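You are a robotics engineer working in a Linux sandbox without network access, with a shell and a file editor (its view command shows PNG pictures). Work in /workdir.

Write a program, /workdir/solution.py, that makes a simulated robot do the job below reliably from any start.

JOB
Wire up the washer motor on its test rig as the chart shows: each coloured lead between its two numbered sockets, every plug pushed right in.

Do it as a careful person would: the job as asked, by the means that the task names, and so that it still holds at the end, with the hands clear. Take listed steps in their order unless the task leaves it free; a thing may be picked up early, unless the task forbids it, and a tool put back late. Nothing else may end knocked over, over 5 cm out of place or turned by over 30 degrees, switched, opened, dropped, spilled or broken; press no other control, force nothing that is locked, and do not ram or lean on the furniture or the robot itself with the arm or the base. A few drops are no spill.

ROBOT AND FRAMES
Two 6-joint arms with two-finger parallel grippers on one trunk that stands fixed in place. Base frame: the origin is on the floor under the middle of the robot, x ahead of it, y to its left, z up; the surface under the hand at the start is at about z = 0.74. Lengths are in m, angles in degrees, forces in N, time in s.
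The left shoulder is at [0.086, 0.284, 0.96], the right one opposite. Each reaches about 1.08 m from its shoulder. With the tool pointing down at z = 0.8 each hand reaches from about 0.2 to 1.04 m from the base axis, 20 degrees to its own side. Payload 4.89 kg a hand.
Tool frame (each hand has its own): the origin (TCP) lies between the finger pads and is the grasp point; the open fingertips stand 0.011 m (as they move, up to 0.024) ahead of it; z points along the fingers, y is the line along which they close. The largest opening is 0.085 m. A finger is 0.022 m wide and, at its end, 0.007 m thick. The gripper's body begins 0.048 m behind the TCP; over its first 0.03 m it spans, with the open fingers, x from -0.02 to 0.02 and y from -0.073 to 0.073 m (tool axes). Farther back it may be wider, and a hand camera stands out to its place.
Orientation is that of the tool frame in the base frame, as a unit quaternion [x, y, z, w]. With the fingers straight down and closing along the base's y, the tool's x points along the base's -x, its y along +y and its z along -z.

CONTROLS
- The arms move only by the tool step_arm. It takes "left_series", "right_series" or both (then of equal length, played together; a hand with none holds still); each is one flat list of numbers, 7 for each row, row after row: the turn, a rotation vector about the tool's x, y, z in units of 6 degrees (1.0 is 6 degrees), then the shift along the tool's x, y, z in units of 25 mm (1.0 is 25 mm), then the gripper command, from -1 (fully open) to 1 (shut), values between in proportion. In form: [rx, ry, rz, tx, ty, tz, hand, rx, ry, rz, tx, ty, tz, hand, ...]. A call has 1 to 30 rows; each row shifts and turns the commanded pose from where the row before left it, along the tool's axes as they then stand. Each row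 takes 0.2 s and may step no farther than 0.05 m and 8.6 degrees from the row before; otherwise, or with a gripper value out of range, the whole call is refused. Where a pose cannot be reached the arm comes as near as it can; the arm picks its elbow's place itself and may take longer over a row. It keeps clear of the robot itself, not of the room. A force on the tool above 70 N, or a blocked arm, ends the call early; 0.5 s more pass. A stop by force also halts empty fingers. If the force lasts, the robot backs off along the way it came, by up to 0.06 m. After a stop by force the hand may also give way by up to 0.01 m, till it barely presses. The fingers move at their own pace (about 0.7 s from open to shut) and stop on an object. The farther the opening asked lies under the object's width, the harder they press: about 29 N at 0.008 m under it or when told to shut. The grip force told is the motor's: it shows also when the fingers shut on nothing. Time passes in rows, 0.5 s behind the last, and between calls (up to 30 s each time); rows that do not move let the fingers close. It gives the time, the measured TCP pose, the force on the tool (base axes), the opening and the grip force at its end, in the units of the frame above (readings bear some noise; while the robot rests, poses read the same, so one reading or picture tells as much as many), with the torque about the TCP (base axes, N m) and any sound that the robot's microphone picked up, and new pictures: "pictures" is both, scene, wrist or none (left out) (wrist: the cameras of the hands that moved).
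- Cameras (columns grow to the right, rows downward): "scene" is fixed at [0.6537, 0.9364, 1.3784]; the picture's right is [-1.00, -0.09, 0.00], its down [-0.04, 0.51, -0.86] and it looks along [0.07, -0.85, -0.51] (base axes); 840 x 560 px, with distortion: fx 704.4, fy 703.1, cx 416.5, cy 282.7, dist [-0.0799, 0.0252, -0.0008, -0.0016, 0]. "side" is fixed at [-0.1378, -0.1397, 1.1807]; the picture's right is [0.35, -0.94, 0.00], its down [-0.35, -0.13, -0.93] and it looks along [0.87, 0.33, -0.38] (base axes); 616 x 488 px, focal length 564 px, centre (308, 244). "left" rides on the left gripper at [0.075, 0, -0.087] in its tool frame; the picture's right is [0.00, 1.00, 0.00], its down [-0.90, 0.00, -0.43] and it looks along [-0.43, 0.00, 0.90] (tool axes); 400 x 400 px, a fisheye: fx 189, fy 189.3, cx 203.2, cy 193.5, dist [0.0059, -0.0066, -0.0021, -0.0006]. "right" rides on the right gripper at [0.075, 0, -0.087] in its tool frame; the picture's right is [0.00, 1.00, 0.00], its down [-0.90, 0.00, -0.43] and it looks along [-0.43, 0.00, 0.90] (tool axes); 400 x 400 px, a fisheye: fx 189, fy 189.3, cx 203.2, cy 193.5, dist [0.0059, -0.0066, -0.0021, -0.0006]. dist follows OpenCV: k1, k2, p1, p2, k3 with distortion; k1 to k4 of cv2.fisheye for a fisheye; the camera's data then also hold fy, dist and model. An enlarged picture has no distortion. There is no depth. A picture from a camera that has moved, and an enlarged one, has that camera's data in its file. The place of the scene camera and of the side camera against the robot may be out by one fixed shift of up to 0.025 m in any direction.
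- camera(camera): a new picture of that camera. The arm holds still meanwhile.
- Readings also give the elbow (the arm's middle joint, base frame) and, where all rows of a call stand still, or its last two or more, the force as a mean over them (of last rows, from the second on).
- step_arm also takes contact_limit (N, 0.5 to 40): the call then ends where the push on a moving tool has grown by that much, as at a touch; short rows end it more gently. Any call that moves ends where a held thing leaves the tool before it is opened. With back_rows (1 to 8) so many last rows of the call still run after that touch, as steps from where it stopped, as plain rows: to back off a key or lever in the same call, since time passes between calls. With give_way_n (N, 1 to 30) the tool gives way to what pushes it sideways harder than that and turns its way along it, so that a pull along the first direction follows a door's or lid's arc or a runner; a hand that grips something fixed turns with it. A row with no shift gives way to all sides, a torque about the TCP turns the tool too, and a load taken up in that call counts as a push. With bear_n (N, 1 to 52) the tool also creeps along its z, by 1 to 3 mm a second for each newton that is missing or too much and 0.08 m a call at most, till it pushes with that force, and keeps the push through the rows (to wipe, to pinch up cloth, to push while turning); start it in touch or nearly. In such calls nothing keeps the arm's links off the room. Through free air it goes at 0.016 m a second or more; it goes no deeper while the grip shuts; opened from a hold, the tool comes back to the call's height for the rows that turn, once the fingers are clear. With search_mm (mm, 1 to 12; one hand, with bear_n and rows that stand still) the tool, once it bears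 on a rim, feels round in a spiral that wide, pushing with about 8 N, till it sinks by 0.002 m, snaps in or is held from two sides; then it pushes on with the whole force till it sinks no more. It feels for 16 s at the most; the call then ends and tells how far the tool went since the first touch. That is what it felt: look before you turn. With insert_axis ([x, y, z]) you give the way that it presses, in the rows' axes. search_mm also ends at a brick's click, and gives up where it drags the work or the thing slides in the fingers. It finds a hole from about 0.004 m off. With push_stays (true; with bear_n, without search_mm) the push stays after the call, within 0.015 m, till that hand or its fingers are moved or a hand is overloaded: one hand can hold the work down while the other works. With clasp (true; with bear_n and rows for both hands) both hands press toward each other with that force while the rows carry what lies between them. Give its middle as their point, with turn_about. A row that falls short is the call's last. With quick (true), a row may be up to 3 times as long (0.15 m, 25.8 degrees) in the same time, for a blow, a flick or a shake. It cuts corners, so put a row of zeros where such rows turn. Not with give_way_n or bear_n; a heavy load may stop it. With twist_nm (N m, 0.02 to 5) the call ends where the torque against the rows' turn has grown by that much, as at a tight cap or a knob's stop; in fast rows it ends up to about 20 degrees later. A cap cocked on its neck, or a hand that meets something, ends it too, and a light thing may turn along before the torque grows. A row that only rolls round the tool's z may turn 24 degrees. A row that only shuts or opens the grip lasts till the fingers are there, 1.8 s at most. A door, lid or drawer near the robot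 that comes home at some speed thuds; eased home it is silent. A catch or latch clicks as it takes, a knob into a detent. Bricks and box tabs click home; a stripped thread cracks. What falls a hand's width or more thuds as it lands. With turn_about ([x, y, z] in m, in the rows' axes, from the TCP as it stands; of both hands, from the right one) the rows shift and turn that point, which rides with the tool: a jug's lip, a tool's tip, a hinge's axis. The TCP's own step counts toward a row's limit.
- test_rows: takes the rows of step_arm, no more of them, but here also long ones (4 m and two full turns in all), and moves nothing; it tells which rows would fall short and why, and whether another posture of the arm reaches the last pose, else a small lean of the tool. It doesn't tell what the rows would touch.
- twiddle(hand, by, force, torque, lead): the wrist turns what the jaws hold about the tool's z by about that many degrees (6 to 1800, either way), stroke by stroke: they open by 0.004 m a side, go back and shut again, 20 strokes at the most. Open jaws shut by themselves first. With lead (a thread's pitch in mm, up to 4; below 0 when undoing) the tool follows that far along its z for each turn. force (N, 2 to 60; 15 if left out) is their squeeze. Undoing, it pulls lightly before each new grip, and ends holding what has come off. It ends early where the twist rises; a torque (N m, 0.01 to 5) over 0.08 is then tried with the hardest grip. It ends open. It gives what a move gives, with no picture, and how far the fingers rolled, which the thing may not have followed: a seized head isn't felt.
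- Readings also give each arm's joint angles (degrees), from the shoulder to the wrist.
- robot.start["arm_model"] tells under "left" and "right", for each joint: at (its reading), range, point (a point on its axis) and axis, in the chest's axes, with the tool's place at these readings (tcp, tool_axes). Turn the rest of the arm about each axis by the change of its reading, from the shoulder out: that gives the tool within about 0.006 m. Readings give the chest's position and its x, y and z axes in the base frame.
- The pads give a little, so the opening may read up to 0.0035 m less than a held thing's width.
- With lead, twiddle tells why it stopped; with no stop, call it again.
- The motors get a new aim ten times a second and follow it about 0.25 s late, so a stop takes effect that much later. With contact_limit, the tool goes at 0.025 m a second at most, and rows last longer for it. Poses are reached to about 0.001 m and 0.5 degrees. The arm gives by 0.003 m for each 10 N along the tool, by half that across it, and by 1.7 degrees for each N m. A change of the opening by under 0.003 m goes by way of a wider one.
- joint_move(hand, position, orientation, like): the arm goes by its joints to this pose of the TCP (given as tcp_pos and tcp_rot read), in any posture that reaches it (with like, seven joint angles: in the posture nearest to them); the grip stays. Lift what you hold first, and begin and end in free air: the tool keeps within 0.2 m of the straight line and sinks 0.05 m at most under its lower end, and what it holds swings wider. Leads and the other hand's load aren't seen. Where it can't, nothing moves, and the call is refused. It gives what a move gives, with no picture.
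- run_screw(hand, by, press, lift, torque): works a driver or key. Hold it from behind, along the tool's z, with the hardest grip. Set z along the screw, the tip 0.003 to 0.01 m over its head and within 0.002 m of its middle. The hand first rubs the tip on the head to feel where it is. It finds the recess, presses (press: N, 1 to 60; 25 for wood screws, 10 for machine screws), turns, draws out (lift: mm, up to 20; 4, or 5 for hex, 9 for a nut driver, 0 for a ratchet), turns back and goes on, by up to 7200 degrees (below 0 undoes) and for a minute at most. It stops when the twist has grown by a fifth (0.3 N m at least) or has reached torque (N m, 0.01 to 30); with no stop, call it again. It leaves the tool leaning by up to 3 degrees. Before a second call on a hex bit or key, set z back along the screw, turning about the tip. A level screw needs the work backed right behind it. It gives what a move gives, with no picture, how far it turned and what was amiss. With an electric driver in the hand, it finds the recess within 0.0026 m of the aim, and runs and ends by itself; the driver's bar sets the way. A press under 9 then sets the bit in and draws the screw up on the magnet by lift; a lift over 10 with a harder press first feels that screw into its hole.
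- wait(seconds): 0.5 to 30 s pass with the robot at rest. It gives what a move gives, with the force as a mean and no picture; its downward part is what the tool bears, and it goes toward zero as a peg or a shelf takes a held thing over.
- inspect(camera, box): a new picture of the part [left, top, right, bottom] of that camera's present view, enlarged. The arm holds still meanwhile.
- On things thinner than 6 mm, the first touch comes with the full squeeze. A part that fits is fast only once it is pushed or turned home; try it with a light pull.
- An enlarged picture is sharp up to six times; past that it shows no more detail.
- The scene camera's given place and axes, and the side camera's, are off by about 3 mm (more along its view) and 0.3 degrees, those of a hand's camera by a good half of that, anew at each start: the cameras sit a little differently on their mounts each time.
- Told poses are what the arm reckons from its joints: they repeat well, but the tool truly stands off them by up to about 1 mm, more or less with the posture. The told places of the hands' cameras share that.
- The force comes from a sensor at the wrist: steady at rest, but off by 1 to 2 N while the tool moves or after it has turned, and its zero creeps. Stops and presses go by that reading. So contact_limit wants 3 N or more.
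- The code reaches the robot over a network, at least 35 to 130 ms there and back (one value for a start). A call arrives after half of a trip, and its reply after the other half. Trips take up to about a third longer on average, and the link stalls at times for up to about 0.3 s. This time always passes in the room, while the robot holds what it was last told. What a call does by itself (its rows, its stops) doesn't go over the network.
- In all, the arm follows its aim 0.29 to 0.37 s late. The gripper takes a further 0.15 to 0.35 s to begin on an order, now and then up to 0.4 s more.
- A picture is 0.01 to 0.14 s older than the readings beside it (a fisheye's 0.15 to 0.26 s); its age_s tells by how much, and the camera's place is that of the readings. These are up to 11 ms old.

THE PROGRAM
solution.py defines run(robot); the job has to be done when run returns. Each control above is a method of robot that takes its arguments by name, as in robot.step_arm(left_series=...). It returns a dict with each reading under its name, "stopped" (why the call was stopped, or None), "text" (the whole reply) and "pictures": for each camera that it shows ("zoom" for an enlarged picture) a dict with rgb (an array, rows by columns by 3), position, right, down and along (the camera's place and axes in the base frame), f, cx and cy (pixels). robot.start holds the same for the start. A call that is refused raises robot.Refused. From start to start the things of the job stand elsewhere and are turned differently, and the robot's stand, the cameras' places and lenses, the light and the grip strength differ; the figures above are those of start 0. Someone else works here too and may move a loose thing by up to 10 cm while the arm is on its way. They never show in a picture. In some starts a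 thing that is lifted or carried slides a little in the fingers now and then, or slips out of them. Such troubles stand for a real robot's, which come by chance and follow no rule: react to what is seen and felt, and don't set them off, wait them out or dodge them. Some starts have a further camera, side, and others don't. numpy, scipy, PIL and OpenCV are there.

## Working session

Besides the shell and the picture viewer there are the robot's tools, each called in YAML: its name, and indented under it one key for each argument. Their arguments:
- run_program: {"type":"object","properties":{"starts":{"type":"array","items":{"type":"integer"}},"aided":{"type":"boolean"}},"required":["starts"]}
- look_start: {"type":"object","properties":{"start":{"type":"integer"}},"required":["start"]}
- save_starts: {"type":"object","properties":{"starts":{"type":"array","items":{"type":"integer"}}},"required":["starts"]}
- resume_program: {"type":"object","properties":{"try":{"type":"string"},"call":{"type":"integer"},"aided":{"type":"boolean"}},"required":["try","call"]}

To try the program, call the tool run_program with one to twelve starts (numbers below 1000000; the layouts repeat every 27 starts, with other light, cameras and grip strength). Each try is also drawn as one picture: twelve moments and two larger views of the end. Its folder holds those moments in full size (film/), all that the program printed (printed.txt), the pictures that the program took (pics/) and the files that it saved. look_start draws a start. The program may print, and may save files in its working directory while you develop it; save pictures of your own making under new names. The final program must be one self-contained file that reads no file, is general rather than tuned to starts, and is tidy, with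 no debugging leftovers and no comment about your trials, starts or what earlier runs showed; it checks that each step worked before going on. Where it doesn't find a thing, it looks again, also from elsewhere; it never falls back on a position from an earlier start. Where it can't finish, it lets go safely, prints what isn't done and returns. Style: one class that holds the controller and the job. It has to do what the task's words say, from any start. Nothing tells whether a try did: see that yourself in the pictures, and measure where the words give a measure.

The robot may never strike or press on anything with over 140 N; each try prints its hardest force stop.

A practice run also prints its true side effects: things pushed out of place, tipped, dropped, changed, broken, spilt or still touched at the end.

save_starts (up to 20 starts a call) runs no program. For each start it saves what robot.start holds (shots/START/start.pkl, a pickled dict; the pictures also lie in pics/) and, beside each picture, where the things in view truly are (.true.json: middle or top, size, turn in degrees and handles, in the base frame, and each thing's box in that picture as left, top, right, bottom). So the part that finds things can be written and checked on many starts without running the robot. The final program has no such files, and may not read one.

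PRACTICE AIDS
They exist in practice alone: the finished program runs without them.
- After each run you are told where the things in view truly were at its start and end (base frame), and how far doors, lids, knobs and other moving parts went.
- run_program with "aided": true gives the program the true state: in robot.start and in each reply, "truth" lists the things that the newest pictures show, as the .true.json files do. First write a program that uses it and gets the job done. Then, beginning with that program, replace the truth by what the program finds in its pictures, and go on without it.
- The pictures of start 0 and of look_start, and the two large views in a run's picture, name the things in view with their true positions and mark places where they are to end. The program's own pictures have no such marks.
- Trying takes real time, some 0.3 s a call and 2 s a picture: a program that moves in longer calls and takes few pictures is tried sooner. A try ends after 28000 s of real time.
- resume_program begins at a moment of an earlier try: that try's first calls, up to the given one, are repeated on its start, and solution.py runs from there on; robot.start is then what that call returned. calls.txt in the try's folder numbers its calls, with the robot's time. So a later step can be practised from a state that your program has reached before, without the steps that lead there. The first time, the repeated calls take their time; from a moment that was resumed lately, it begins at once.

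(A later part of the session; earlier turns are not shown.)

```bash
cd /workdir && cat src/m_main.py
```

```text
# ---------------------------------------------------------------- the job

class Setback(Exception):
    """A step did not work out."""


class MotorWiring:
    def __init__(self, robot):
        self.robot = robot
        self.state = dict(robot.start)
        self.rig = Pose(BENCH_HEIGHT * Z, np.eye(3))
        self.aim = {hand: self.reading(hand) for hand in ("left", "right")}
        self.lens = robot.start["pictures"]["left"]
        axes = Rotation.from_matrix([self.lens[way] for way in ("right", "down", "along")])
        self.camera = chain(invert(self.aim["left"]), Pose(self.lens["position"], axes.as_matrix().T))
        self.arm = robot.start["arm_model"]["left"]
        self.chest = Pose(np.array(self.state["chest position"]), np.transpose(self.state["chest axes"]))
        self.opening = PICK_OPENING
        self.snapped = False
        self.chart = None       # for each colour, its two sockets
        self.held = None        # the plug in the fingers, in the tool's frame
        self.spots = {}         # for each colour, where the bench showed it last
        self.seated = set()     # sockets with their plug right in
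        self.doubted = set()    # sockets to be looked at before going on
        self.tried = []         # loose plugs that the hand has gone for
        self.tries = Counter()  # for each lead, the tries since a plug of it went in

    # ------------------------------------------------------------ moving

    def reading(self, hand):
        return Pose(np.array(self.state[f"{hand}_tcp_pos"]),
                    Rotation.from_quat(self.state[f"{hand}_tcp_rot"]).as_matrix())

    def tool(self):
        return chain(invert(self.rig), self.reading("left"))

    def force(self):
        return self.state["left_wrist_force"] @ self.rig.rot

    def outward(self, point):
        """The heading in which the left arm stretches out when its hand is over the point."""
        base = np.array(self.arm["point"][0])
        aside = (base - self.arm["tcp"]) @ self.arm["axis"][1]
        way = point - carry(chain(invert(self.rig), self.chest), base)
        return heading_of(way) + np.degrees(np.arcsin(aside / max(np.hypot(*way[:2]), abs(aside))))

    def can_reach(self, pose):
        goal = chain(invert(self.chest), chain(self.rig, pose))
        return hand_is_clear(pose) and solve_arm(self.arm, goal) is not None

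    def play(self, poses, hand="left", step=0.048, **options):
        """Moves along straight lines through the poses and settles; False if stopped on the way."""
        grip = 1 - 2 * self.opening / MAX_OPENING
        rows = []
        for pose in poses:
            start, goal = self.aim[hand], chain(self.rig, pose)
            shift, twist = goal.pos - start.pos, turn_between(start.rot, goal.rot)
            count = int(max(np.linalg.norm(shift) / step, np.linalg.norm(twist) / 8.4) + 0.9999)
            for k in range(count):
                rot = start.rot @ turn(twist * k / count)
                rows.append([*twist / count / 6, *rot.T @ shift / count / 0.025, grip])
            self.aim[hand] = goal
        rows += [[0] * 6 + [grip]] * 3
        for first in range(0, len(rows), 30):
            series = {f"{hand}_series": np.ravel(rows[first:first + 30]).tolist()}
            self.state.update(self.robot.step_arm(**series, **options))
            self.listen()
            heard(self.state)  #DEV
            if self.state["stopped"]:
                self.aim[hand] = self.reading(hand)
                break
        if self.held:
            self.expect_plug()
        return not self.state["stopped"]

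    def listen(self):
        """A plug snaps as it goes home, and pops as it is pulled out."""
        sounds = " ".join(line for line in self.state["text"].splitlines() if line.startswith("heard"))
        self.snapped |= "snap" in sounds
        if "pop" in sounds:
            self.doubted |= self.seated

    def move(self, *poses, hand="left", leeway=0.0, **options):
        """Goes through free air, makes sure that the hand has arrived and keeps the aim true."""
        for path in (poses, poses[-1:], poses[-1:]):
            if not self.play(path, hand, **options):
                raise Setback(self.state["stopped"])
            aim, now = self.aim[hand], self.reading(hand)
            shift, twist = now.pos - aim.pos, turn_between(aim.rot, now.rot)
            if np.linalg.norm(shift) < 3.5 * MM and np.linalg.norm(twist) < 1.2:
                self.aim[hand] = Pose(aim.pos + 0.3 * shift, aim.rot @ turn(0.3 * twist))
                return
            say("off aim", shift / MM, twist, poses[-1].pos / MM, self.force(), self.state["left_joint angles"])  #DEV
            self.aim[hand] = now
            if np.linalg.norm(shift) < leeway:
                return
        raise Setback("the arm falls short of its aim")

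    def shifted(self, shift):
        """The pose that the hand aims at, shifted."""
        aim = chain(invert(self.rig), self.aim["left"])
        return Pose(aim.pos + shift, aim.rot)

    def route(self, goal):
        """A way to the goal above the leads, on which the wrist stays within its range."""
        path = [Pose(pose.pos + max(0, TRAVEL_HEIGHT - pose.pos[2]) * Z, pose.rot)
                for pose in (self.shifted(0), goal)]
        wrist = [wrap(heading_of(pose.rot[:, 1]) - 90 - self.outward(pose.pos)) for pose in path]
        if np.ptp(wrist) > 110:
            midway = (path[0].pos + path[1].pos) / 2
            path.insert(1, Pose(midway, hand_rot(self.outward(midway) + np.mean(wrist), 20)))
        return path + [goal]

    def grip(self, opening):
        self.opening = opening
        self.play([])

    def expect_plug(self):
        if not GRIP_WIDTHS[0] < self.state["left_width"] < GRIP_WIDTHS[1]:
            raise Setback("the fingers do not hold the plug by its barrel")

    def let_go(self):
        """Opens the fingers, draws them out of whatever lies about them and backs off the rig."""
        self.held = None
        if self.opening <= CABLE_OPENING:
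            self.grip(max(self.state["left_width"] + 7 * MM, 13 * MM))
        aim = self.shifted(0)
        if aim.pos[2] < TRAVEL_HEIGHT - 0.01:
            back = -0.02 * aim.rot[:, 2]
            up = back * (X + Y) + (TRAVEL_HEIGHT - aim.pos[2]) * Z
            away = up + min(0, BEHIND_LOOPS - aim.pos[0]) * X
            self.move(self.shifted(back), self.shifted(up), self.shifted(away), step=0.02)
        self.opening = PICK_OPENING

    # ------------------------------------------------------------ looking

    def look(self, point, radius):
        """An enlarged picture of what lies about the point, from where the hand is."""
        pose = chain(self.tool(), self.camera)
        local = carry(invert(pose), point)
        off_axis = np.arctan2(np.hypot(*local[:2]), local[2])
        middle = [self.lens["cx"], self.lens["cy"]] + self.lens["f"] * off_axis * unit(local[:2])
        half = max(33, round(self.lens["f"] * np.arctan(radius / np.linalg.norm(local))))
        box = np.r_[middle.round() - half, middle.round() + half].clip(0, 399).astype(int)
        shot = self.robot.inspect(camera="left", box=box.tolist())["pictures"]["zoom"]
        return make_view(np.array(shot["rgb"]), pose, shot["f"], np.array([shot["cx"], shot["cy"]]), local[2])

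    def look_from(self, point, radius, away, heading, tilt, roll=0):
        """Looks at the point from this far away, or as nearly so as the arm's reach allows."""
        for lean, farther in product((0, 8, -8, 16, -16, 24, -24, 32, 40), (0, 0.04, 0.08)):
            rot = hand_rot(heading, tilt + lean, roll * (1 - abs(lean) / 60))
            pose = Pose(point - rot @ ((away + farther) * SIGHT + self.camera.pos), rot)
            if pose.pos[2] > TRAVEL_HEIGHT - 0.02 and self.can_reach(pose):
                self.move(*self.route(pose), leeway=0.05)
                return self.look(point, radius)
        raise Setback("the camera cannot be brought to look there")

    def spot_rig(self, eye, heading):
        """Looks for the row of sockets from a place over the bench, given in the base's axes."""
        self.rig = Pose(BENCH_HEIGHT * Z, np.eye(3))
        self.move(Pose(np.array([0.36, -0.5, 0.32]), hand_rot(0, 0)), hand="right")
        rot, places = hand_rot(heading, 30), []
        self.move(self.shifted(max(0, 0.28 - self.tool().pos[2]) * Z), Pose(eye - rot @ self.camera.pos, rot))
        for aside in (-0.33, 0.33):
            view = self.look(eye + rot @ (SIGHT + aside * Y), 0.38)
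            places += ring_candidates(view)
            note("find", view)  #DEV
        found = match_socket_row(places, eye)
        if not found:
            raise Setback("the row of sockets was not found")
        self.rig = chain(self.rig, found)

    def calibrate(self):
        """Measures the rig's pose and the camera's mount on the sockets, from many sides."""
        stands = ((0, 25, 0), (-30, 35, 0), (0, 40, 0), (30, 25, 0), (0, 35, -25), (-35, 25, 0),
                  (0, 15, 0), (35, 40, 0), (0, 35, 25), (-30, 40, 0), (20, 25, 0))
        views = [self.look_from(point, 0.06, 0.2, *stand)
                 for point, stand in zip(np.linspace(SOCKETS[0], SOCKETS[-1], len(stands)), stands)]
        rig, mount, seen, miss = adjust(views)
        note("cal", views)  #DEV
        say("calibrated", rig.pos / MM, mount.pos / MM, len(seen), miss / MM)  #DEV
        if len(seen) < len(SOCKETS) - 1 or miss > 0.3 * MM:
            raise Setback("the sockets could not be measured")
        self.rig, self.camera = chain(self.rig, rig), chain(self.camera, mount)
        note("rig", self.rig)  #DEV

    def study_chart(self):
        """Reads the wiring chart, if need be from other places and in wider views."""
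        for radius, away, tilt in ((0.25, 0.45, 40), (0.3, 0.42, 30), (0.36, 0.5, 50)):
            view = self.look_from(BEHIND_SOCKETS, radius, away, 0, tilt)
            note("chart", view)  #DEV
            self.chart = read_chart(view)
            if self.chart:
                return
        raise Setback("the chart could not be read")

    def colour_at(self, socket):
        return next(colour for colour in COLOURS if socket in self.chart[colour])

    def partner(self, socket):
        return sum(self.chart[self.colour_at(socket)]) - socket

    def seated_of(self, colour):
        return [socket for socket in self.chart[colour] if socket in self.seated]

    def leads_with(self, count):
        """The colours of the leads that have this many plugs in."""
        return [colour for colour in COLOURS if len(self.seated_of(colour)) == count]

    def tries_at(self, plug):
        return sum(other.colour == plug.colour and distance(middle_of(other), middle_of(plug)) < 15 * MM
                   for other in self.tried)

    def loose_in(self, view, colour):
        """The plugs of a colour that lie whole within the view and are none of the seated ones."""
        seated = on_plane(view, project(view, SOCKETS[self.seated_of(colour)] - 14 * MM * X), 2, PLUG_RADIUS)
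        for plug in find_plugs(view, colour):
            ends = project(view, plug.face + np.outer([PIN_LENGTH, -BODY_LENGTH], plug.axis))
            if ends.min() > 0 and ends.max() < len(view.rgb) and np.all(distance(seated, middle_of(plug)) > 12 * MM):
                yield plug

    def survey(self):
        """The loose plugs on the bench, and for each lead those that lie across it.

        Looks again from other sides while a lead that is not wired shows no plug clearly.
        """
        finds = {colour: [] for colour in self.leads_with(0) + self.leads_with(1)}
        for radius, tilt, roll in ((0.15, 0, 0), (0.18, 0, 22), (0.18, 20, -22)):
            row = sorted((0.04, -0.16, -0.36, -0.56), reverse=bool(self.tool().pos[1] > -0.26))
            views = [self.look_from(np.array([-0.14, y, 0]), radius, 0.47, 0, tilt, roll) for y in row]
            if not roll:
                self.spots, across = map_leads(views)
            for colour, view in product(finds, views):
                finds[colour] += self.loose_in(view, colour)
            note("survey" if not roll else "again", views, sum(finds.values(), []))  #DEV
            if all(any(plug.score > 0.62 for plug in plugs) for plugs in finds.values()):
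                break
        loose = []
        for colour in finds:
            plugs = []
            for plug in sorted(finds[colour], key=lambda plug: 0.1 * self.tries_at(plug) - plug.score):
                if all(distance(middle_of(plug), middle_of(other)) > 10 * MM for other in plugs):
                    plugs.append(plug)
            loose += plugs[:2 - len(self.seated_of(colour))]
        return loose, across

    def examine(self, plug, radius):
        """Looks at a plug from four sides; gives its pose in space and what lies about it."""
        point = plug.face - (radius - 0.04) * plug.axis
        views = [self.look_from(point, radius, 3.7 * radius, self.outward(point), tilt, roll)
                 for tilt, roll in ((-10, 0), (3, -25), (28, 0), (3, 25))]
        for _ in views:
            finds = [locate_plug(views, find) for find in self.loose_in(views[0], plug.colour)]
            note("examine", views, finds)  #DEV
            finds = [find for find in finds if find.score > 0.65 and distance(find.face, plug.face) < 0.04]
            if finds:
                found = min(finds, key=lambda find: distance(middle_of(find), middle_of(plug)) / 0.1 - find.score)
                return found, carve(views, point, radius - 0.01)
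            views = views[1:] + views[:1]
        raise Setback("the plug is not where it was seen")

    def measure_held(self):
        """Finds how the plug sits in the fingers now."""
        tool = self.tool()
        expected = carry_plug(tool, self.held)
        view = self.look(middle_of(expected), 0.03)
        plug = fit_plug([view], expected, (3 * MM, 0.7 * MM, 3 * MM), (0.7, 6), pull=0.003)
        note("held", view, expected, plug)  #DEV
        say("  held", (plug.face - expected.face) / MM, np.degrees(plug.axis - expected.axis), f"{plug.score:.2f} w {self.state['left_width']}")  #DEV
        if plug.score < 0.45:
            raise Setback("the plug is not seen in the fingers")
        self.held = carry_plug(invert(tool), plug)

    def measure_gaps(self, sockets, tilt, roll):
        """How far the plugs stand out of these sockets, as seen from one side."""
        gaps, middle = {}, np.full(3, np.inf)
        for socket in sorted(sockets):
            if distance(SOCKETS[socket], middle) > 0.055:
                middle = SOCKETS[socket] - [0.015, 0.045, 0]
                view = self.look_from(middle, 0.065, 0.24, 0, tilt, roll)
                note("check", view)  #DEV
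            gaps[socket] = socket_gap(view, socket, self.colour_at(socket))
        return gaps

    # ------------------------------------------------------------ handling plugs

    def first_in_reach(self, grasps):
        for grasp in sorted(grasps, key=lambda grasp: grasp.cost):
            if self.can_reach(grasp.pose):
                return grasp
        raise Setback("the hand cannot get at the plug")

    def choose_grasp(self, plug):
        """Examines a loose plug; gives its pose and the best way to take it or to pull it clear.

        A loose lead within a wired loop lies under it, and lifting it would thread it through.
        Tries that failed make other grasps more welcome, and cramped ones too.
        """
        wired, fixed = [self.chart[colour] for colour in self.leads_with(2)], seated_shapes(self.seated)
        begun, failed = bool(self.seated_of(plug.colour)), self.tries_at(plug)
        self.tried.append(plug)
        self.tries[plug.colour] += 1
        radius = 0.11 if not begun and (failed or loop_depth(wired, middle_of(plug)) > -0.01) else 0.075
        plug, filled = self.examine(plug, radius)
        threads = not begun and loop_depth(wired, plug.face - 20 * MM * plug.axis) > 0
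        grasps = [(3 * threads, grasp) for grasp in barrel_grasps(plug, filled, fixed)]
        if not begun:
            trace = trace_cable(plug, filled[plug.colour], 2 * radius - 0.06)
            detour = 0.4 * self.tries[plug.colour] + 0.2 - 0.7 * failed
            grasps += [(detour, grasp) for grasp in cable_grasps(plug, trace, filled, fixed, wired)]
        random = np.random.default_rng(len(self.tried))
        grasp = self.first_in_reach(grasp._replace(cost=grasp.cost + extra + 0.2 * failed * random.random())
                                    for extra, grasp in grasps)
        say("  plug", plug.face / MM, f"head {heading_of(plug.axis):.0f} pitch {np.degrees(np.arcsin(plug.axis[2])):.0f} score {plug.score:.2f} cost {grasp.cost:.2f} open {grasp.opening / MM:.0f} in hand {carry_plug(invert(grasp.pose), plug).face / MM} tilt {np.degrees(np.arccos(min(1, -grasp.pose.rot[2, 2]))):.0f}", "THREADS" * int(threads), "" if grasp.pull is None else f"TUG {grasp.pull / MM}")  #DEV
        if grasp.cost > 0.8 + 0.5 * self.tries[plug.colour]:
            raise Setback("the plug lies too close to other leads")
        return plug, grasp

    def pinch(self, plug, grasp):
        """Comes down to the grasp, if the plug is still in its place, and shuts the fingers."""
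        self.opening, pose = grasp.opening, grasp.pose
        self.move(*self.route(Pose(pose.pos - 0.04 * pose.rot[:, 2], pose.rot)))
        if grasp.pull is None:
            view = self.look(middle_of(plug), 0.035)
            seen = fit_plug([view], plug, (MM, MM, 0.1 * MM), (2, 0.1), pull=0.003, pin=False)
            note("hover", view, plug, seen)  #DEV
            say("  hover", (seen.face - plug.face) / MM, f"{seen.score:.2f}")  #DEV
            if seen.score < 0.4 or distance(middle_of(seen), middle_of(plug)) > 2.5 * MM:
                raise Setback("the plug has moved")
        rest = self.force()  #DEV
        self.play([pose], step=5 * MM, contact_limit=8)
        say("  down", (self.tool().pos - pose.pos) / MM, self.force() - rest)  #DEV
        leeway, closed = (3 * MM, 0) if grasp.pull is None else (1.5 * MM, CABLE_OPENING)
        if self.tool().pos[2] > pose.pos[2] + leeway:
            raise Setback("something is in the fingers' way")
        self.grip(closed)
        say("  shut", self.state["left_width"], self.state["left_grasp_force"], self.force() - rest)  #DEV
        if self.state["left_width"] < closed + 0.5 * MM:
            raise Setback("the fingers closed on nothing")

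    def take(self, plug, grasp):
        self.pinch(plug, grasp)
        self.expect_plug()
        held = carry_plug(invert(self.tool()), plug)
        self.held = held._replace(face=held.face * (X + Z), axis=unit(held.axis * (X + Z)))

    def take_at_socket(self, socket, gap):
        plug = Plug(self.colour_at(socket), SOCKETS[socket] - gap * X, X, 1)
        self.doubted.add(socket)
        self.take(plug, self.first_in_reach(
            Grasp(tilt, pinching_pose(plug.face - 15 * MM * X, X, tilt, 0), PICK_OPENING, None)
            for tilt in range(15, 36, 5)))

    def unplug(self, socket):
        self.take_at_socket(socket, 0)
        self.move(self.shifted(-(PIN_LENGTH + 9 * MM) * X), step=3 * MM, contact_limit=30)
        self.seated.discard(socket)
        self.measure_held()

    def tug(self, plug, grasp):
        """Draws a plug into the open by its cable."""
        self.pinch(plug, grasp)
        lift = 0.012 * Z
        self.move(self.shifted(lift), self.shifted(lift + grasp.pull), step=0.01, contact_limit=6)
        self.play([self.shifted(-0.7 * lift)], contact_limit=4)

    def clutter(self, colour):
        """The places that a lead's plugs are not laid on: other leads, and places tried in vain."""
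        failed = [middle_of(plug) for plug in self.tried if plug.colour == colour and self.tries_at(plug) > 1]
        return cKDTree(np.vstack([self.spots[other] for other in COLOURS if other != colour] + failed))

    def landing(self, socket):
        return best_landing(socket, self.partner(socket), self.clutter(self.colour_at(socket)))

    def hoist(self, socket):
        """Lifts the whole lead by the plug for this socket and lays its other plug down in the open."""
        landing, rot = self.landing(socket), hand_rot(0, 40)
        top = Pose(np.array([BEHIND_LOOPS + 0.01, self.tool().pos[1], HOIST_HEIGHT]), rot)
        say("  hoist", landing.place / MM, socket + 1, f"{landing.worth / MM:.0f}")  #DEV
        self.move(*self.route(top), step=0.025, contact_limit=6)
        # The hanging plug touches down behind the hand, which then draws the cable sideways.
        over = landing.place * (X + Y) + 0.04 * X + 0.008 * landing.side * Y
        self.move(Pose(over + HOIST_HEIGHT * Z, rot), step=0.02)
        self.move(Pose(over + TOUCHDOWN_HEIGHT * Z, rot),
                  Pose(over - 0.1 * landing.side * Y + (TRAVEL_HEIGHT + 0.03) * Z, rot), step=0.02)

    def offer(self, socket, gap):
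        """The tool's pose with the held plug on the socket's axis, its barrel this far out."""
        for roll in (0, 10, -10, 20, -20, 30, -30):
            pose = placing_pose(self.held, SOCKETS[socket], roll)
            if self.can_reach(pose) and carry(pose, FINGERTIPS)[:, 0].max() < -0.5 * MM:
                return Pose(pose.pos - gap * X, pose.rot)
        raise Setback("the plug sits badly in the fingers")

    def standing_out(self):
        """How far the held plug's barrel is from the panel."""
        return -carry(self.tool(), self.held.face)[0]

    def push_home(self, socket, rest):
        """Pushes the held plug on until it bears; True if it is right in then."""
        way = self.standing_out() + 4 * MM
        for _ in range(5):
            self.play([self.shifted(way * X)], step=3 * MM, contact_limit=25)
            say("  push", carry(self.tool(), self.held.face) / MM - SOCKETS[socket] / MM, self.force() - rest, self.snapped)  #DEV
            if (rest - self.force())[0] > SEATING_FORCE:
                break
            way = 1.5 * MM
        self.play([self.shifted((self.tool().pos - self.shifted(0).pos) * X)])
        if self.snapped:
            return True
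        view = self.look(SOCKETS[socket] - 0.015 * X, 0.03)
        return socket_gap(view, socket, self.colour_at(socket)) < SEATED_GAP / 2

    def insert(self, socket):
        """Puts the held plug into the socket; if that fails, the plug is drawn clear of it."""
        self.move(*self.route(self.offer(socket, PIN_LENGTH + 9 * MM)), step=0.02)
        for _ in range(3):
            self.measure_held()
            self.move(self.offer(socket, PIN_LENGTH + 3 * MM), step=5 * MM)
            rest, self.snapped = self.force(), False
            self.doubted.add(socket)
            self.play([self.offer(socket, PIN_LENGTH - 4.5 * MM)], step=2.5 * MM, contact_limit=12)
            say("  enter", socket + 1, carry(self.tool(), self.held.face) / MM - SOCKETS[socket] / MM, self.force() - rest)  #DEV
            entered = (not self.state["stopped"] and (rest - self.force())[0] < 8
                       and self.standing_out() < PIN_LENGTH - 2.5 * MM)
            if not entered:
                note("enter", self.look(SOCKETS[socket] - 0.015 * X, 0.02))  #DEV
                on_rim = self.standing_out()
                self.play([], bear_n=12, search_mm=5, insert_axis=self.held.axis.tolist())
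                entered = self.standing_out() < on_rim - 1.5 * MM
            if entered and self.push_home(socket, rest):
                self.held = None
                self.seated.add(socket)
                self.doubted.discard(socket)
                self.tries[self.colour_at(socket)] = 0
                return
            self.play([self.shifted((self.standing_out() - PIN_LENGTH - 9 * MM) * X)], step=4 * MM)
        raise Setback("the plug does not go into its socket")

    def set_down(self):
        """Lays the held plug on a free place behind the loops, to be taken afresh."""
        colour, self.held = self.held.colour, None
        if self.seated_of(colour):
            landing = self.landing(*self.seated_of(colour))
            place, heading = landing.place, 80 * landing.side
        else:
            place, heading = free_place(self.tool().pos[1], self.clutter(colour)), 0
        pose = pinching_pose(place + 2 * MM * Z, turn(heading * Z)[:, 0], 15, 0)
        say("  set down", place / MM)  #DEV
        self.play(self.route(pose), step=0.02, contact_limit=6)

    def free_hand(self):
        if self.held and self.state["left_width"] > MM:
            self.set_down()
        self.let_go()

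    # ------------------------------------------------------------ the whole job

    def find_rig(self):
        """True once the rig is found and measured and its chart is read."""
        for eye, heading in product(((0.5, 0.2, 0.36), (0.42, 0.25, 0.32), (0.5, 0.0, 0.36)), (-45, 0, 45)):
            with suppress(Setback, self.robot.Refused):
                self.spot_rig(np.array(eye), heading)
                self.calibrate()
                self.study_chart()
                return True
        return False

    def begin_lead(self, loose, across):
        """Takes up the next loose lead and puts its first plug in, or pulls that plug clear."""
        def penalty(plug):
            room = self.landing(fitting_socket(self.chart, plug, loose, self.spots)).worth
            return 0.6 * self.tries_at(plug) + 0.3 * ramp(room, 0.035, 0.005)

        plug = first_plug(self.chart, loose, self.spots, across, penalty)
        socket = fitting_socket(self.chart, plug, loose, self.spots)
        say(f"STEP {plug.colour} 0", plug.face / MM, f"score {plug.score:.2f} loose {len(loose)}+{len(self.seated)} t {self.state['time']}")  #DEV
        plug, grasp = self.choose_grasp(plug)
        if grasp.pull is not None:
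            self.tug(plug, grasp)
        else:
            self.take(plug, grasp)
            self.hoist(socket)
            self.insert(socket)

    def finish_lead(self, colour, loose):
        """Puts a lead's second plug in. If that cannot be had, the first is moved to the other
        socket instead, and the lead is laid out anew on the way."""
        socket = self.partner(*self.seated_of(colour))
        plug = next((plug for plug in loose if plug.colour == colour), None)
        say(f"STEP {colour} 1", plug and plug.face / MM, plug and f"score {plug.score:.2f}", f"loose {len(loose)}+{len(self.seated)} t {self.state['time']}")  #DEV
        if plug and self.tries_at(plug) < 2 and self.tries[colour] < 4:
            self.take(*self.choose_grasp(plug))
        else:
            self.tries[colour] = 0
            self.unplug(self.partner(socket))
            self.hoist(socket)
        self.insert(socket)

    def wire_next(self):
        """Works on the next plug; a lead that is begun is finished first."""
        loose, across = self.survey()
        if self.leads_with(1):
            self.finish_lead(self.leads_with(1)[0], loose)
        elif loose:
            self.begin_lead(loose, across)
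        if not loose or len(self.seated) == len(SOCKETS):
            self.doubted = set(range(len(SOCKETS)))

    def check_sockets(self):
        """Looks whether the doubted sockets have their plugs right in, from up to three sides,
        and pushes home the plugs that stand out."""
        gaps = dict.fromkeys(self.doubted, np.inf)
        for tilt, roll in ((0, 0), (10, 25), (10, -25)):
            seen = self.measure_gaps([socket for socket in gaps if gaps[socket] > SEATED_GAP], tilt, roll)
            gaps = {socket: min(gap, seen.get(socket, np.inf)) for socket, gap in gaps.items()}
        self.seated = self.seated - self.doubted | {socket for socket in gaps if gaps[socket] <= SEATED_GAP}
        self.doubted = {socket for socket in gaps if SEATED_GAP < gaps[socket] < np.inf}
        for socket in sorted(self.doubted):
            say("  PRESS", socket + 1)  #DEV
            self.take_at_socket(socket, gaps[socket])
            self.push_home(socket, self.force())
            self.let_go()

    def wire_all(self):
        most, idle = 0, 0
        while idle < PATIENCE and (self.doubted or len(self.seated) < len(SOCKETS)):
            with suppress(Setback, self.robot.Refused):
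                self.free_hand()
                if self.doubted:
                    self.check_sockets()
                else:
                    self.wire_next()
            most, idle = (len(self.seated), 0) if len(self.seated) > most else (most, idle + 1)

    def stand_back(self):
        for _ in range(3):
            with suppress(Setback, self.robot.Refused):
                self.free_hand()
                return self.move(*self.route(Pose(np.array([-0.28, -0.2, 0.3]), hand_rot(0, 0))))

    def run(self):
        if not self.find_rig():
            print("Not done: no lead is wired, as the sockets or the chart could not be made out.")
            return
        self.wire_all()
        self.stand_back()
        self.survey()  #DEV
        for socket in range(len(SOCKETS)):
            if socket not in self.seated:
                print(f"Not done: the {self.colour_at(socket)} lead is not right in socket {socket + 1}.")
            elif socket in self.doubted:
                print(f"Not checked: the {self.colour_at(socket)} plug in socket {socket + 1}.")
        say("RESULT", len(self.seated), self.doubted, self.state["time"])  #DEV
```

```bash
cd /workdir && cat src/e_plan.py src/c_arm.py
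```

```text
# ---------------------------------------------------------------- planning

def seated_shapes(sockets):
    """Points on the surfaces of the plugs that sit in these sockets."""
    shape = MM * np.array(list(product(range(-2, -28, -4), (-6, 0, 6), (0, 5))))
    return (SOCKETS[list(sockets), None] + shape).reshape(-1, 3)


def hand_is_clear(pose):
    """Whether the hand, apart from its fingertips, keeps off the bench and the rig."""
    x, _, z = carry(pose, HAND_HULL).T
    return z.min() > 0.02 and all(np.all((x < edge) | (z > height)) for edge, height in SKYLINE)


def finger_gaps(pose, opening, points):
    """How far the points lie from the fingertips' way, from the fingers' sloping backs, and from
    the gap between the fingers."""
    x, y, z = carry(invert(pose), points).T
    up, out = FINGER_END - z, abs(y) - opening / 2
    off = np.maximum(abs(x) - FINGER_HALF_WIDTH, -up)
    outside = np.maximum(off, -out)
    return (np.maximum(outside, out - FINGER_THICKNESS),
            np.maximum(outside, out - FINGER_THICKNESS - 0.35 * up), np.maximum(off, out))


def fingers_fit(pose, opening, fixed):
    """Whether the hand keeps off the rig and off the seated plugs."""
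    return (carry(pose, FINGERTIPS)[:, 0].max() < -3 * MM and hand_is_clear(pose)
            and np.all(np.min(finger_gaps(pose, opening, fixed), axis=0) > 0))


def pinching_pose(place, axis, tilt, roll):
    """The tool's pose with the fingertips on both sides of a place, just off the bench at least."""
    rot = hand_rot(heading_of(axis), np.degrees(np.arcsin(axis[2])) + tilt, roll)
    depth = 5 * MM - FINGER_HALF_WIDTH * abs(np.sin(np.radians(tilt)))
    pos = place - (FINGER_END - depth) * rot[:, 2]
    return Pose(pos + max(0, 0.3 * MM - carry(Pose(pos, rot), FINGERTIPS)[:, 2].min()) * Z, rot)


def placing_pose(held, face, roll):
    """The tool's pose that puts the held plug at this place, square to the panel."""
    side = unit(Y - held.axis[1] * held.axis)
    rot = turn(roll * X) @ np.array([held.axis, side, np.cross(held.axis, side)])
    return Pose(face - rot @ held.face, rot)


def loop_depth(pairs, place):
    """How far a place lies within the loop that a lead makes between one of these pairs of sockets."""
    depth = -np.inf
    for pair in pairs:
        left, right = SOCKETS[pair, 1]
        radius = (left - right) / 2
        in_bend = max(0, -place[0] - (LEAD_LENGTH - np.pi * radius) / 2)
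        depth = max(depth, radius - np.hypot(in_bend, place[1] - (left + right) / 2))
    return depth


def pinches(place, axis, openings, colour, filled, fixed):
    """Ways to put the fingers about a place on a lead, each with its tilt. What lies in the
    fingers' way makes the cost."""
    own = filled[colour]
    astray = abs((own - place) @ unit(np.cross(Z, axis))) > max(openings) / 2 - 1.5 * MM
    beside = np.vstack([own[astray]] + [filled[other] for other in COLOURS if other != colour])
    beside = beside[distance(beside[:, :2], place[:2]) < 0.04]
    for tilt, roll, opening in product((-20, -10, 0, 5, 10, 15, 20, 25, 30), (0, -6, 6), openings):
        pose = pinching_pose(place, axis, tilt, roll)
        if fingers_fit(pose, opening, fixed):
            hits = ramp(np.transpose(finger_gaps(pose, opening, beside)), 1.5 * MM, -1.5 * MM)
            cost = np.max(hits * [1, 0.1, 1], axis=1).sum() / 40 + abs(roll) / 8
            yield tilt, Grasp(cost, pose, opening, None)


def barrel_grasps(plug, filled, fixed):
    """Ways to take a plug by its barrel. By the barrel's front end it can only be laid elsewhere."""
    for length, extra in ((15, 0), (18, 0.15), (21, 0.3), (7, 0.7), (1, 0.8)):
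        place = plug.face - length * MM * plug.axis
        for tilt, grasp in pinches(place, plug.axis, (PICK_OPENING, 15.5 * MM), plug.colour, filled, fixed):
            cost = (abs(tilt - 15) + max(0, 10 - tilt)) / 20 + (PICK_OPENING - grasp.opening) / (15 * MM)
            yield grasp._replace(cost=grasp.cost + cost + extra)


def cable_grasps(plug, trace, filled, fixed, wired):
    """Ways to pull a plug to where the fingers were, by a free stretch of its cable outside the
    wired loops."""
    for length, place, axis in trace:
        pull = (place - middle_of(plug)) * (X + Y)
        depth = max(loop_depth(wired, place + part * pull) for part in np.linspace(0, 1, 5))
        stays = place[0] > BEHIND_LOOPS - 0.03 and on_bench(place + pull * Y, -0.02)
        if length < BODY_LENGTH + FINGER_HALF_WIDTH or depth > 0 or not stays:
            continue
        for tilt, grasp in pinches(place, unit(axis * (X + Y)), (11 * MM,), plug.colour, filled, fixed):
            end = Pose(grasp.pose.pos + pull, grasp.pose.rot)
            if grasp.cost < 0.1 and fingers_fit(end, grasp.opening, fixed):
                cost = abs(tilt) / 40 + length / 0.4 + 0.5 * ramp(depth, -0.03, 0)
                yield grasp._replace(cost=3 * grasp.cost + cost, pull=pull)


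def first_plug(chart, loose, spots, across, penalty):
    """The plug to take first, in the order of the leads that has the fewest in each other's way."""
    def hindrances(plug, other):
        """How much another lead hinders taking the plug: while it is loose, and once it is wired."""
        place, own = middle_of(plug), spots[plug.colour]
        crowds = ramp(distance(spots[other], place).min(initial=1), 18 * MM, 8 * MM)
        covers = ramp(loop_depth([chart[other]], place), -25 * MM, -8 * MM)
        covers_any = any(loop_depth([chart[other]], middle_of(twin)) > 0 for twin in loose if twin.colour == plug.colour)
        rear = own[distance(own, place) < 0.15, 0].min(initial=0)
        return (0.7 * crowds + 0.5 * (other in across[plug.colour]),
                0.2 * covers_any + covers * (0.8 + 0.5 * ramp(place[0], -0.12, -0.04) + ramp(rear, -0.2, -0.17)))

    table = [{other: hindrances(plug, other) for other in COLOURS if other != plug.colour} for plug in loose]

    def cost_from(k, left):
        plug = loose[k]
        return (ramp(plug.score, 0.75, 0.45) + sum(cost for other, (cost, _) in table[k].items() if other in left)
                + max((cost for other, (_, cost) in table[k].items() if other not in left), default=0)
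                + least_cost(left - {plug.colour}))

    @cache
    def least_cost(left):
        return min((cost_from(k, left) for k, plug in enumerate(loose) if plug.colour in left), default=0)

    colours = frozenset(plug.colour for plug in loose)
    say("  order", f"{least_cost(colours):.2f}")  #DEV
    return loose[np.argmin([cost_from(k, colours) + penalty(plug) for k, plug in enumerate(loose)])]


def fitting_socket(chart, plug, loose, spots):
    """The socket that suits the way in which the plug's lead is bent; a lead keeps that bend."""
    pair = [plug] + [twin for twin in loose if twin.colour == plug.colour and twin is not plug]
    own = np.vstack([spots[plug.colour], plug.face])
    bend = own[np.argmin(sum(abs(distance(own, end.face) - 0.45 * LEAD_LENGTH) for end in pair))]
    aside = [(bend - end.face) @ np.cross(Z, end.axis) for end in pair] + [0]
    return chart[plug.colour][int(aside[0] > aside[1])]


def free_place(y, clutter):
    """A place behind the loops, near this y, with room about it."""
    near = np.array([BEHIND_LOOPS, np.clip(y, BENCH_LOW[1] + 0.07, BENCH_HIGH[1] - 0.07), PLUG_RADIUS])
    places = near + MM * np.array(list(product(range(-20, 21, 10), range(-40, 41, 10), [0])))
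    return places[np.argmax(clutter.query(places)[0].clip(0, 0.04) - 0.1 * distance(places, near))]


def best_landing(socket, partner, clutter):
    """A free place for a lead's second plug while its first is in this socket.

    The place lies to the side of the second plug's own socket, so that the lead takes no twist.
    """
    side, landings = np.sign(socket - partner), []
    for x, y in product(np.arange(-0.205, -0.12, 0.01), np.arange(0.05, 0.18, 0.01)):
        place = np.array([x, SOCKETS[socket, 1] + side * y, PLUG_RADIUS])
        if np.hypot(x, y) < 0.235 and on_bench(place, 0.035):
            worth = min(clutter.query(place)[0], 0.05) - 0.1 * np.hypot(x - BEHIND_LOOPS, y - 0.1)
            landings.append(Landing(worth, side, place))
    return max(landings, key=lambda landing: landing.worth)


# ---------------------------------------------------------------- the arm's reach

def arm_chain(model, angles):
    """The tool's pose in the chest's frame at these joint angles, and its Jacobian."""
    moved, lines = Pose(np.zeros(3), np.eye(3)), []
    for point, axis, angle in zip(np.array(model["point"]), np.array(model["axis"]),
                                  angles - model["at"]):
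        lines.append((carry(moved, point), moved.rot @ axis))
        rot = turn(angle * axis)
        moved = chain(moved, Pose(point - rot @ point, rot))
    tool = chain(moved, Pose(np.array(model["tcp"]), np.transpose(model["tool_axes"])))
    return tool, np.transpose([[*np.cross(axis, tool.pos - point), *axis] for point, axis in lines])


def solve_arm(model, goal):
    """Joint angles for a pose in the chest's frame, clear of the joints' ends, or None."""
    low, high = np.transpose(model["range"]) + [JOINT_MARGINS, -JOINT_MARGINS]
    angles = np.array(model["at"])
    for _ in range(30):
        tool, jacobian = arm_chain(model, angles)
        miss = np.r_[goal.pos - tool.pos, tool.rot @ np.radians(turn_between(tool.rot, goal.rot))]
        if np.linalg.norm(miss) < MM:
            return angles if low[-1] < wrap(angles[-1]) < high[-1] else None
        step = np.degrees(np.linalg.lstsq(jacobian, miss, rcond=1e-4)[0])
        angles += step * min(1, 25 / abs(step).max())
        angles[:-1] = angles.clip(low, high)[:-1]
    return None
```

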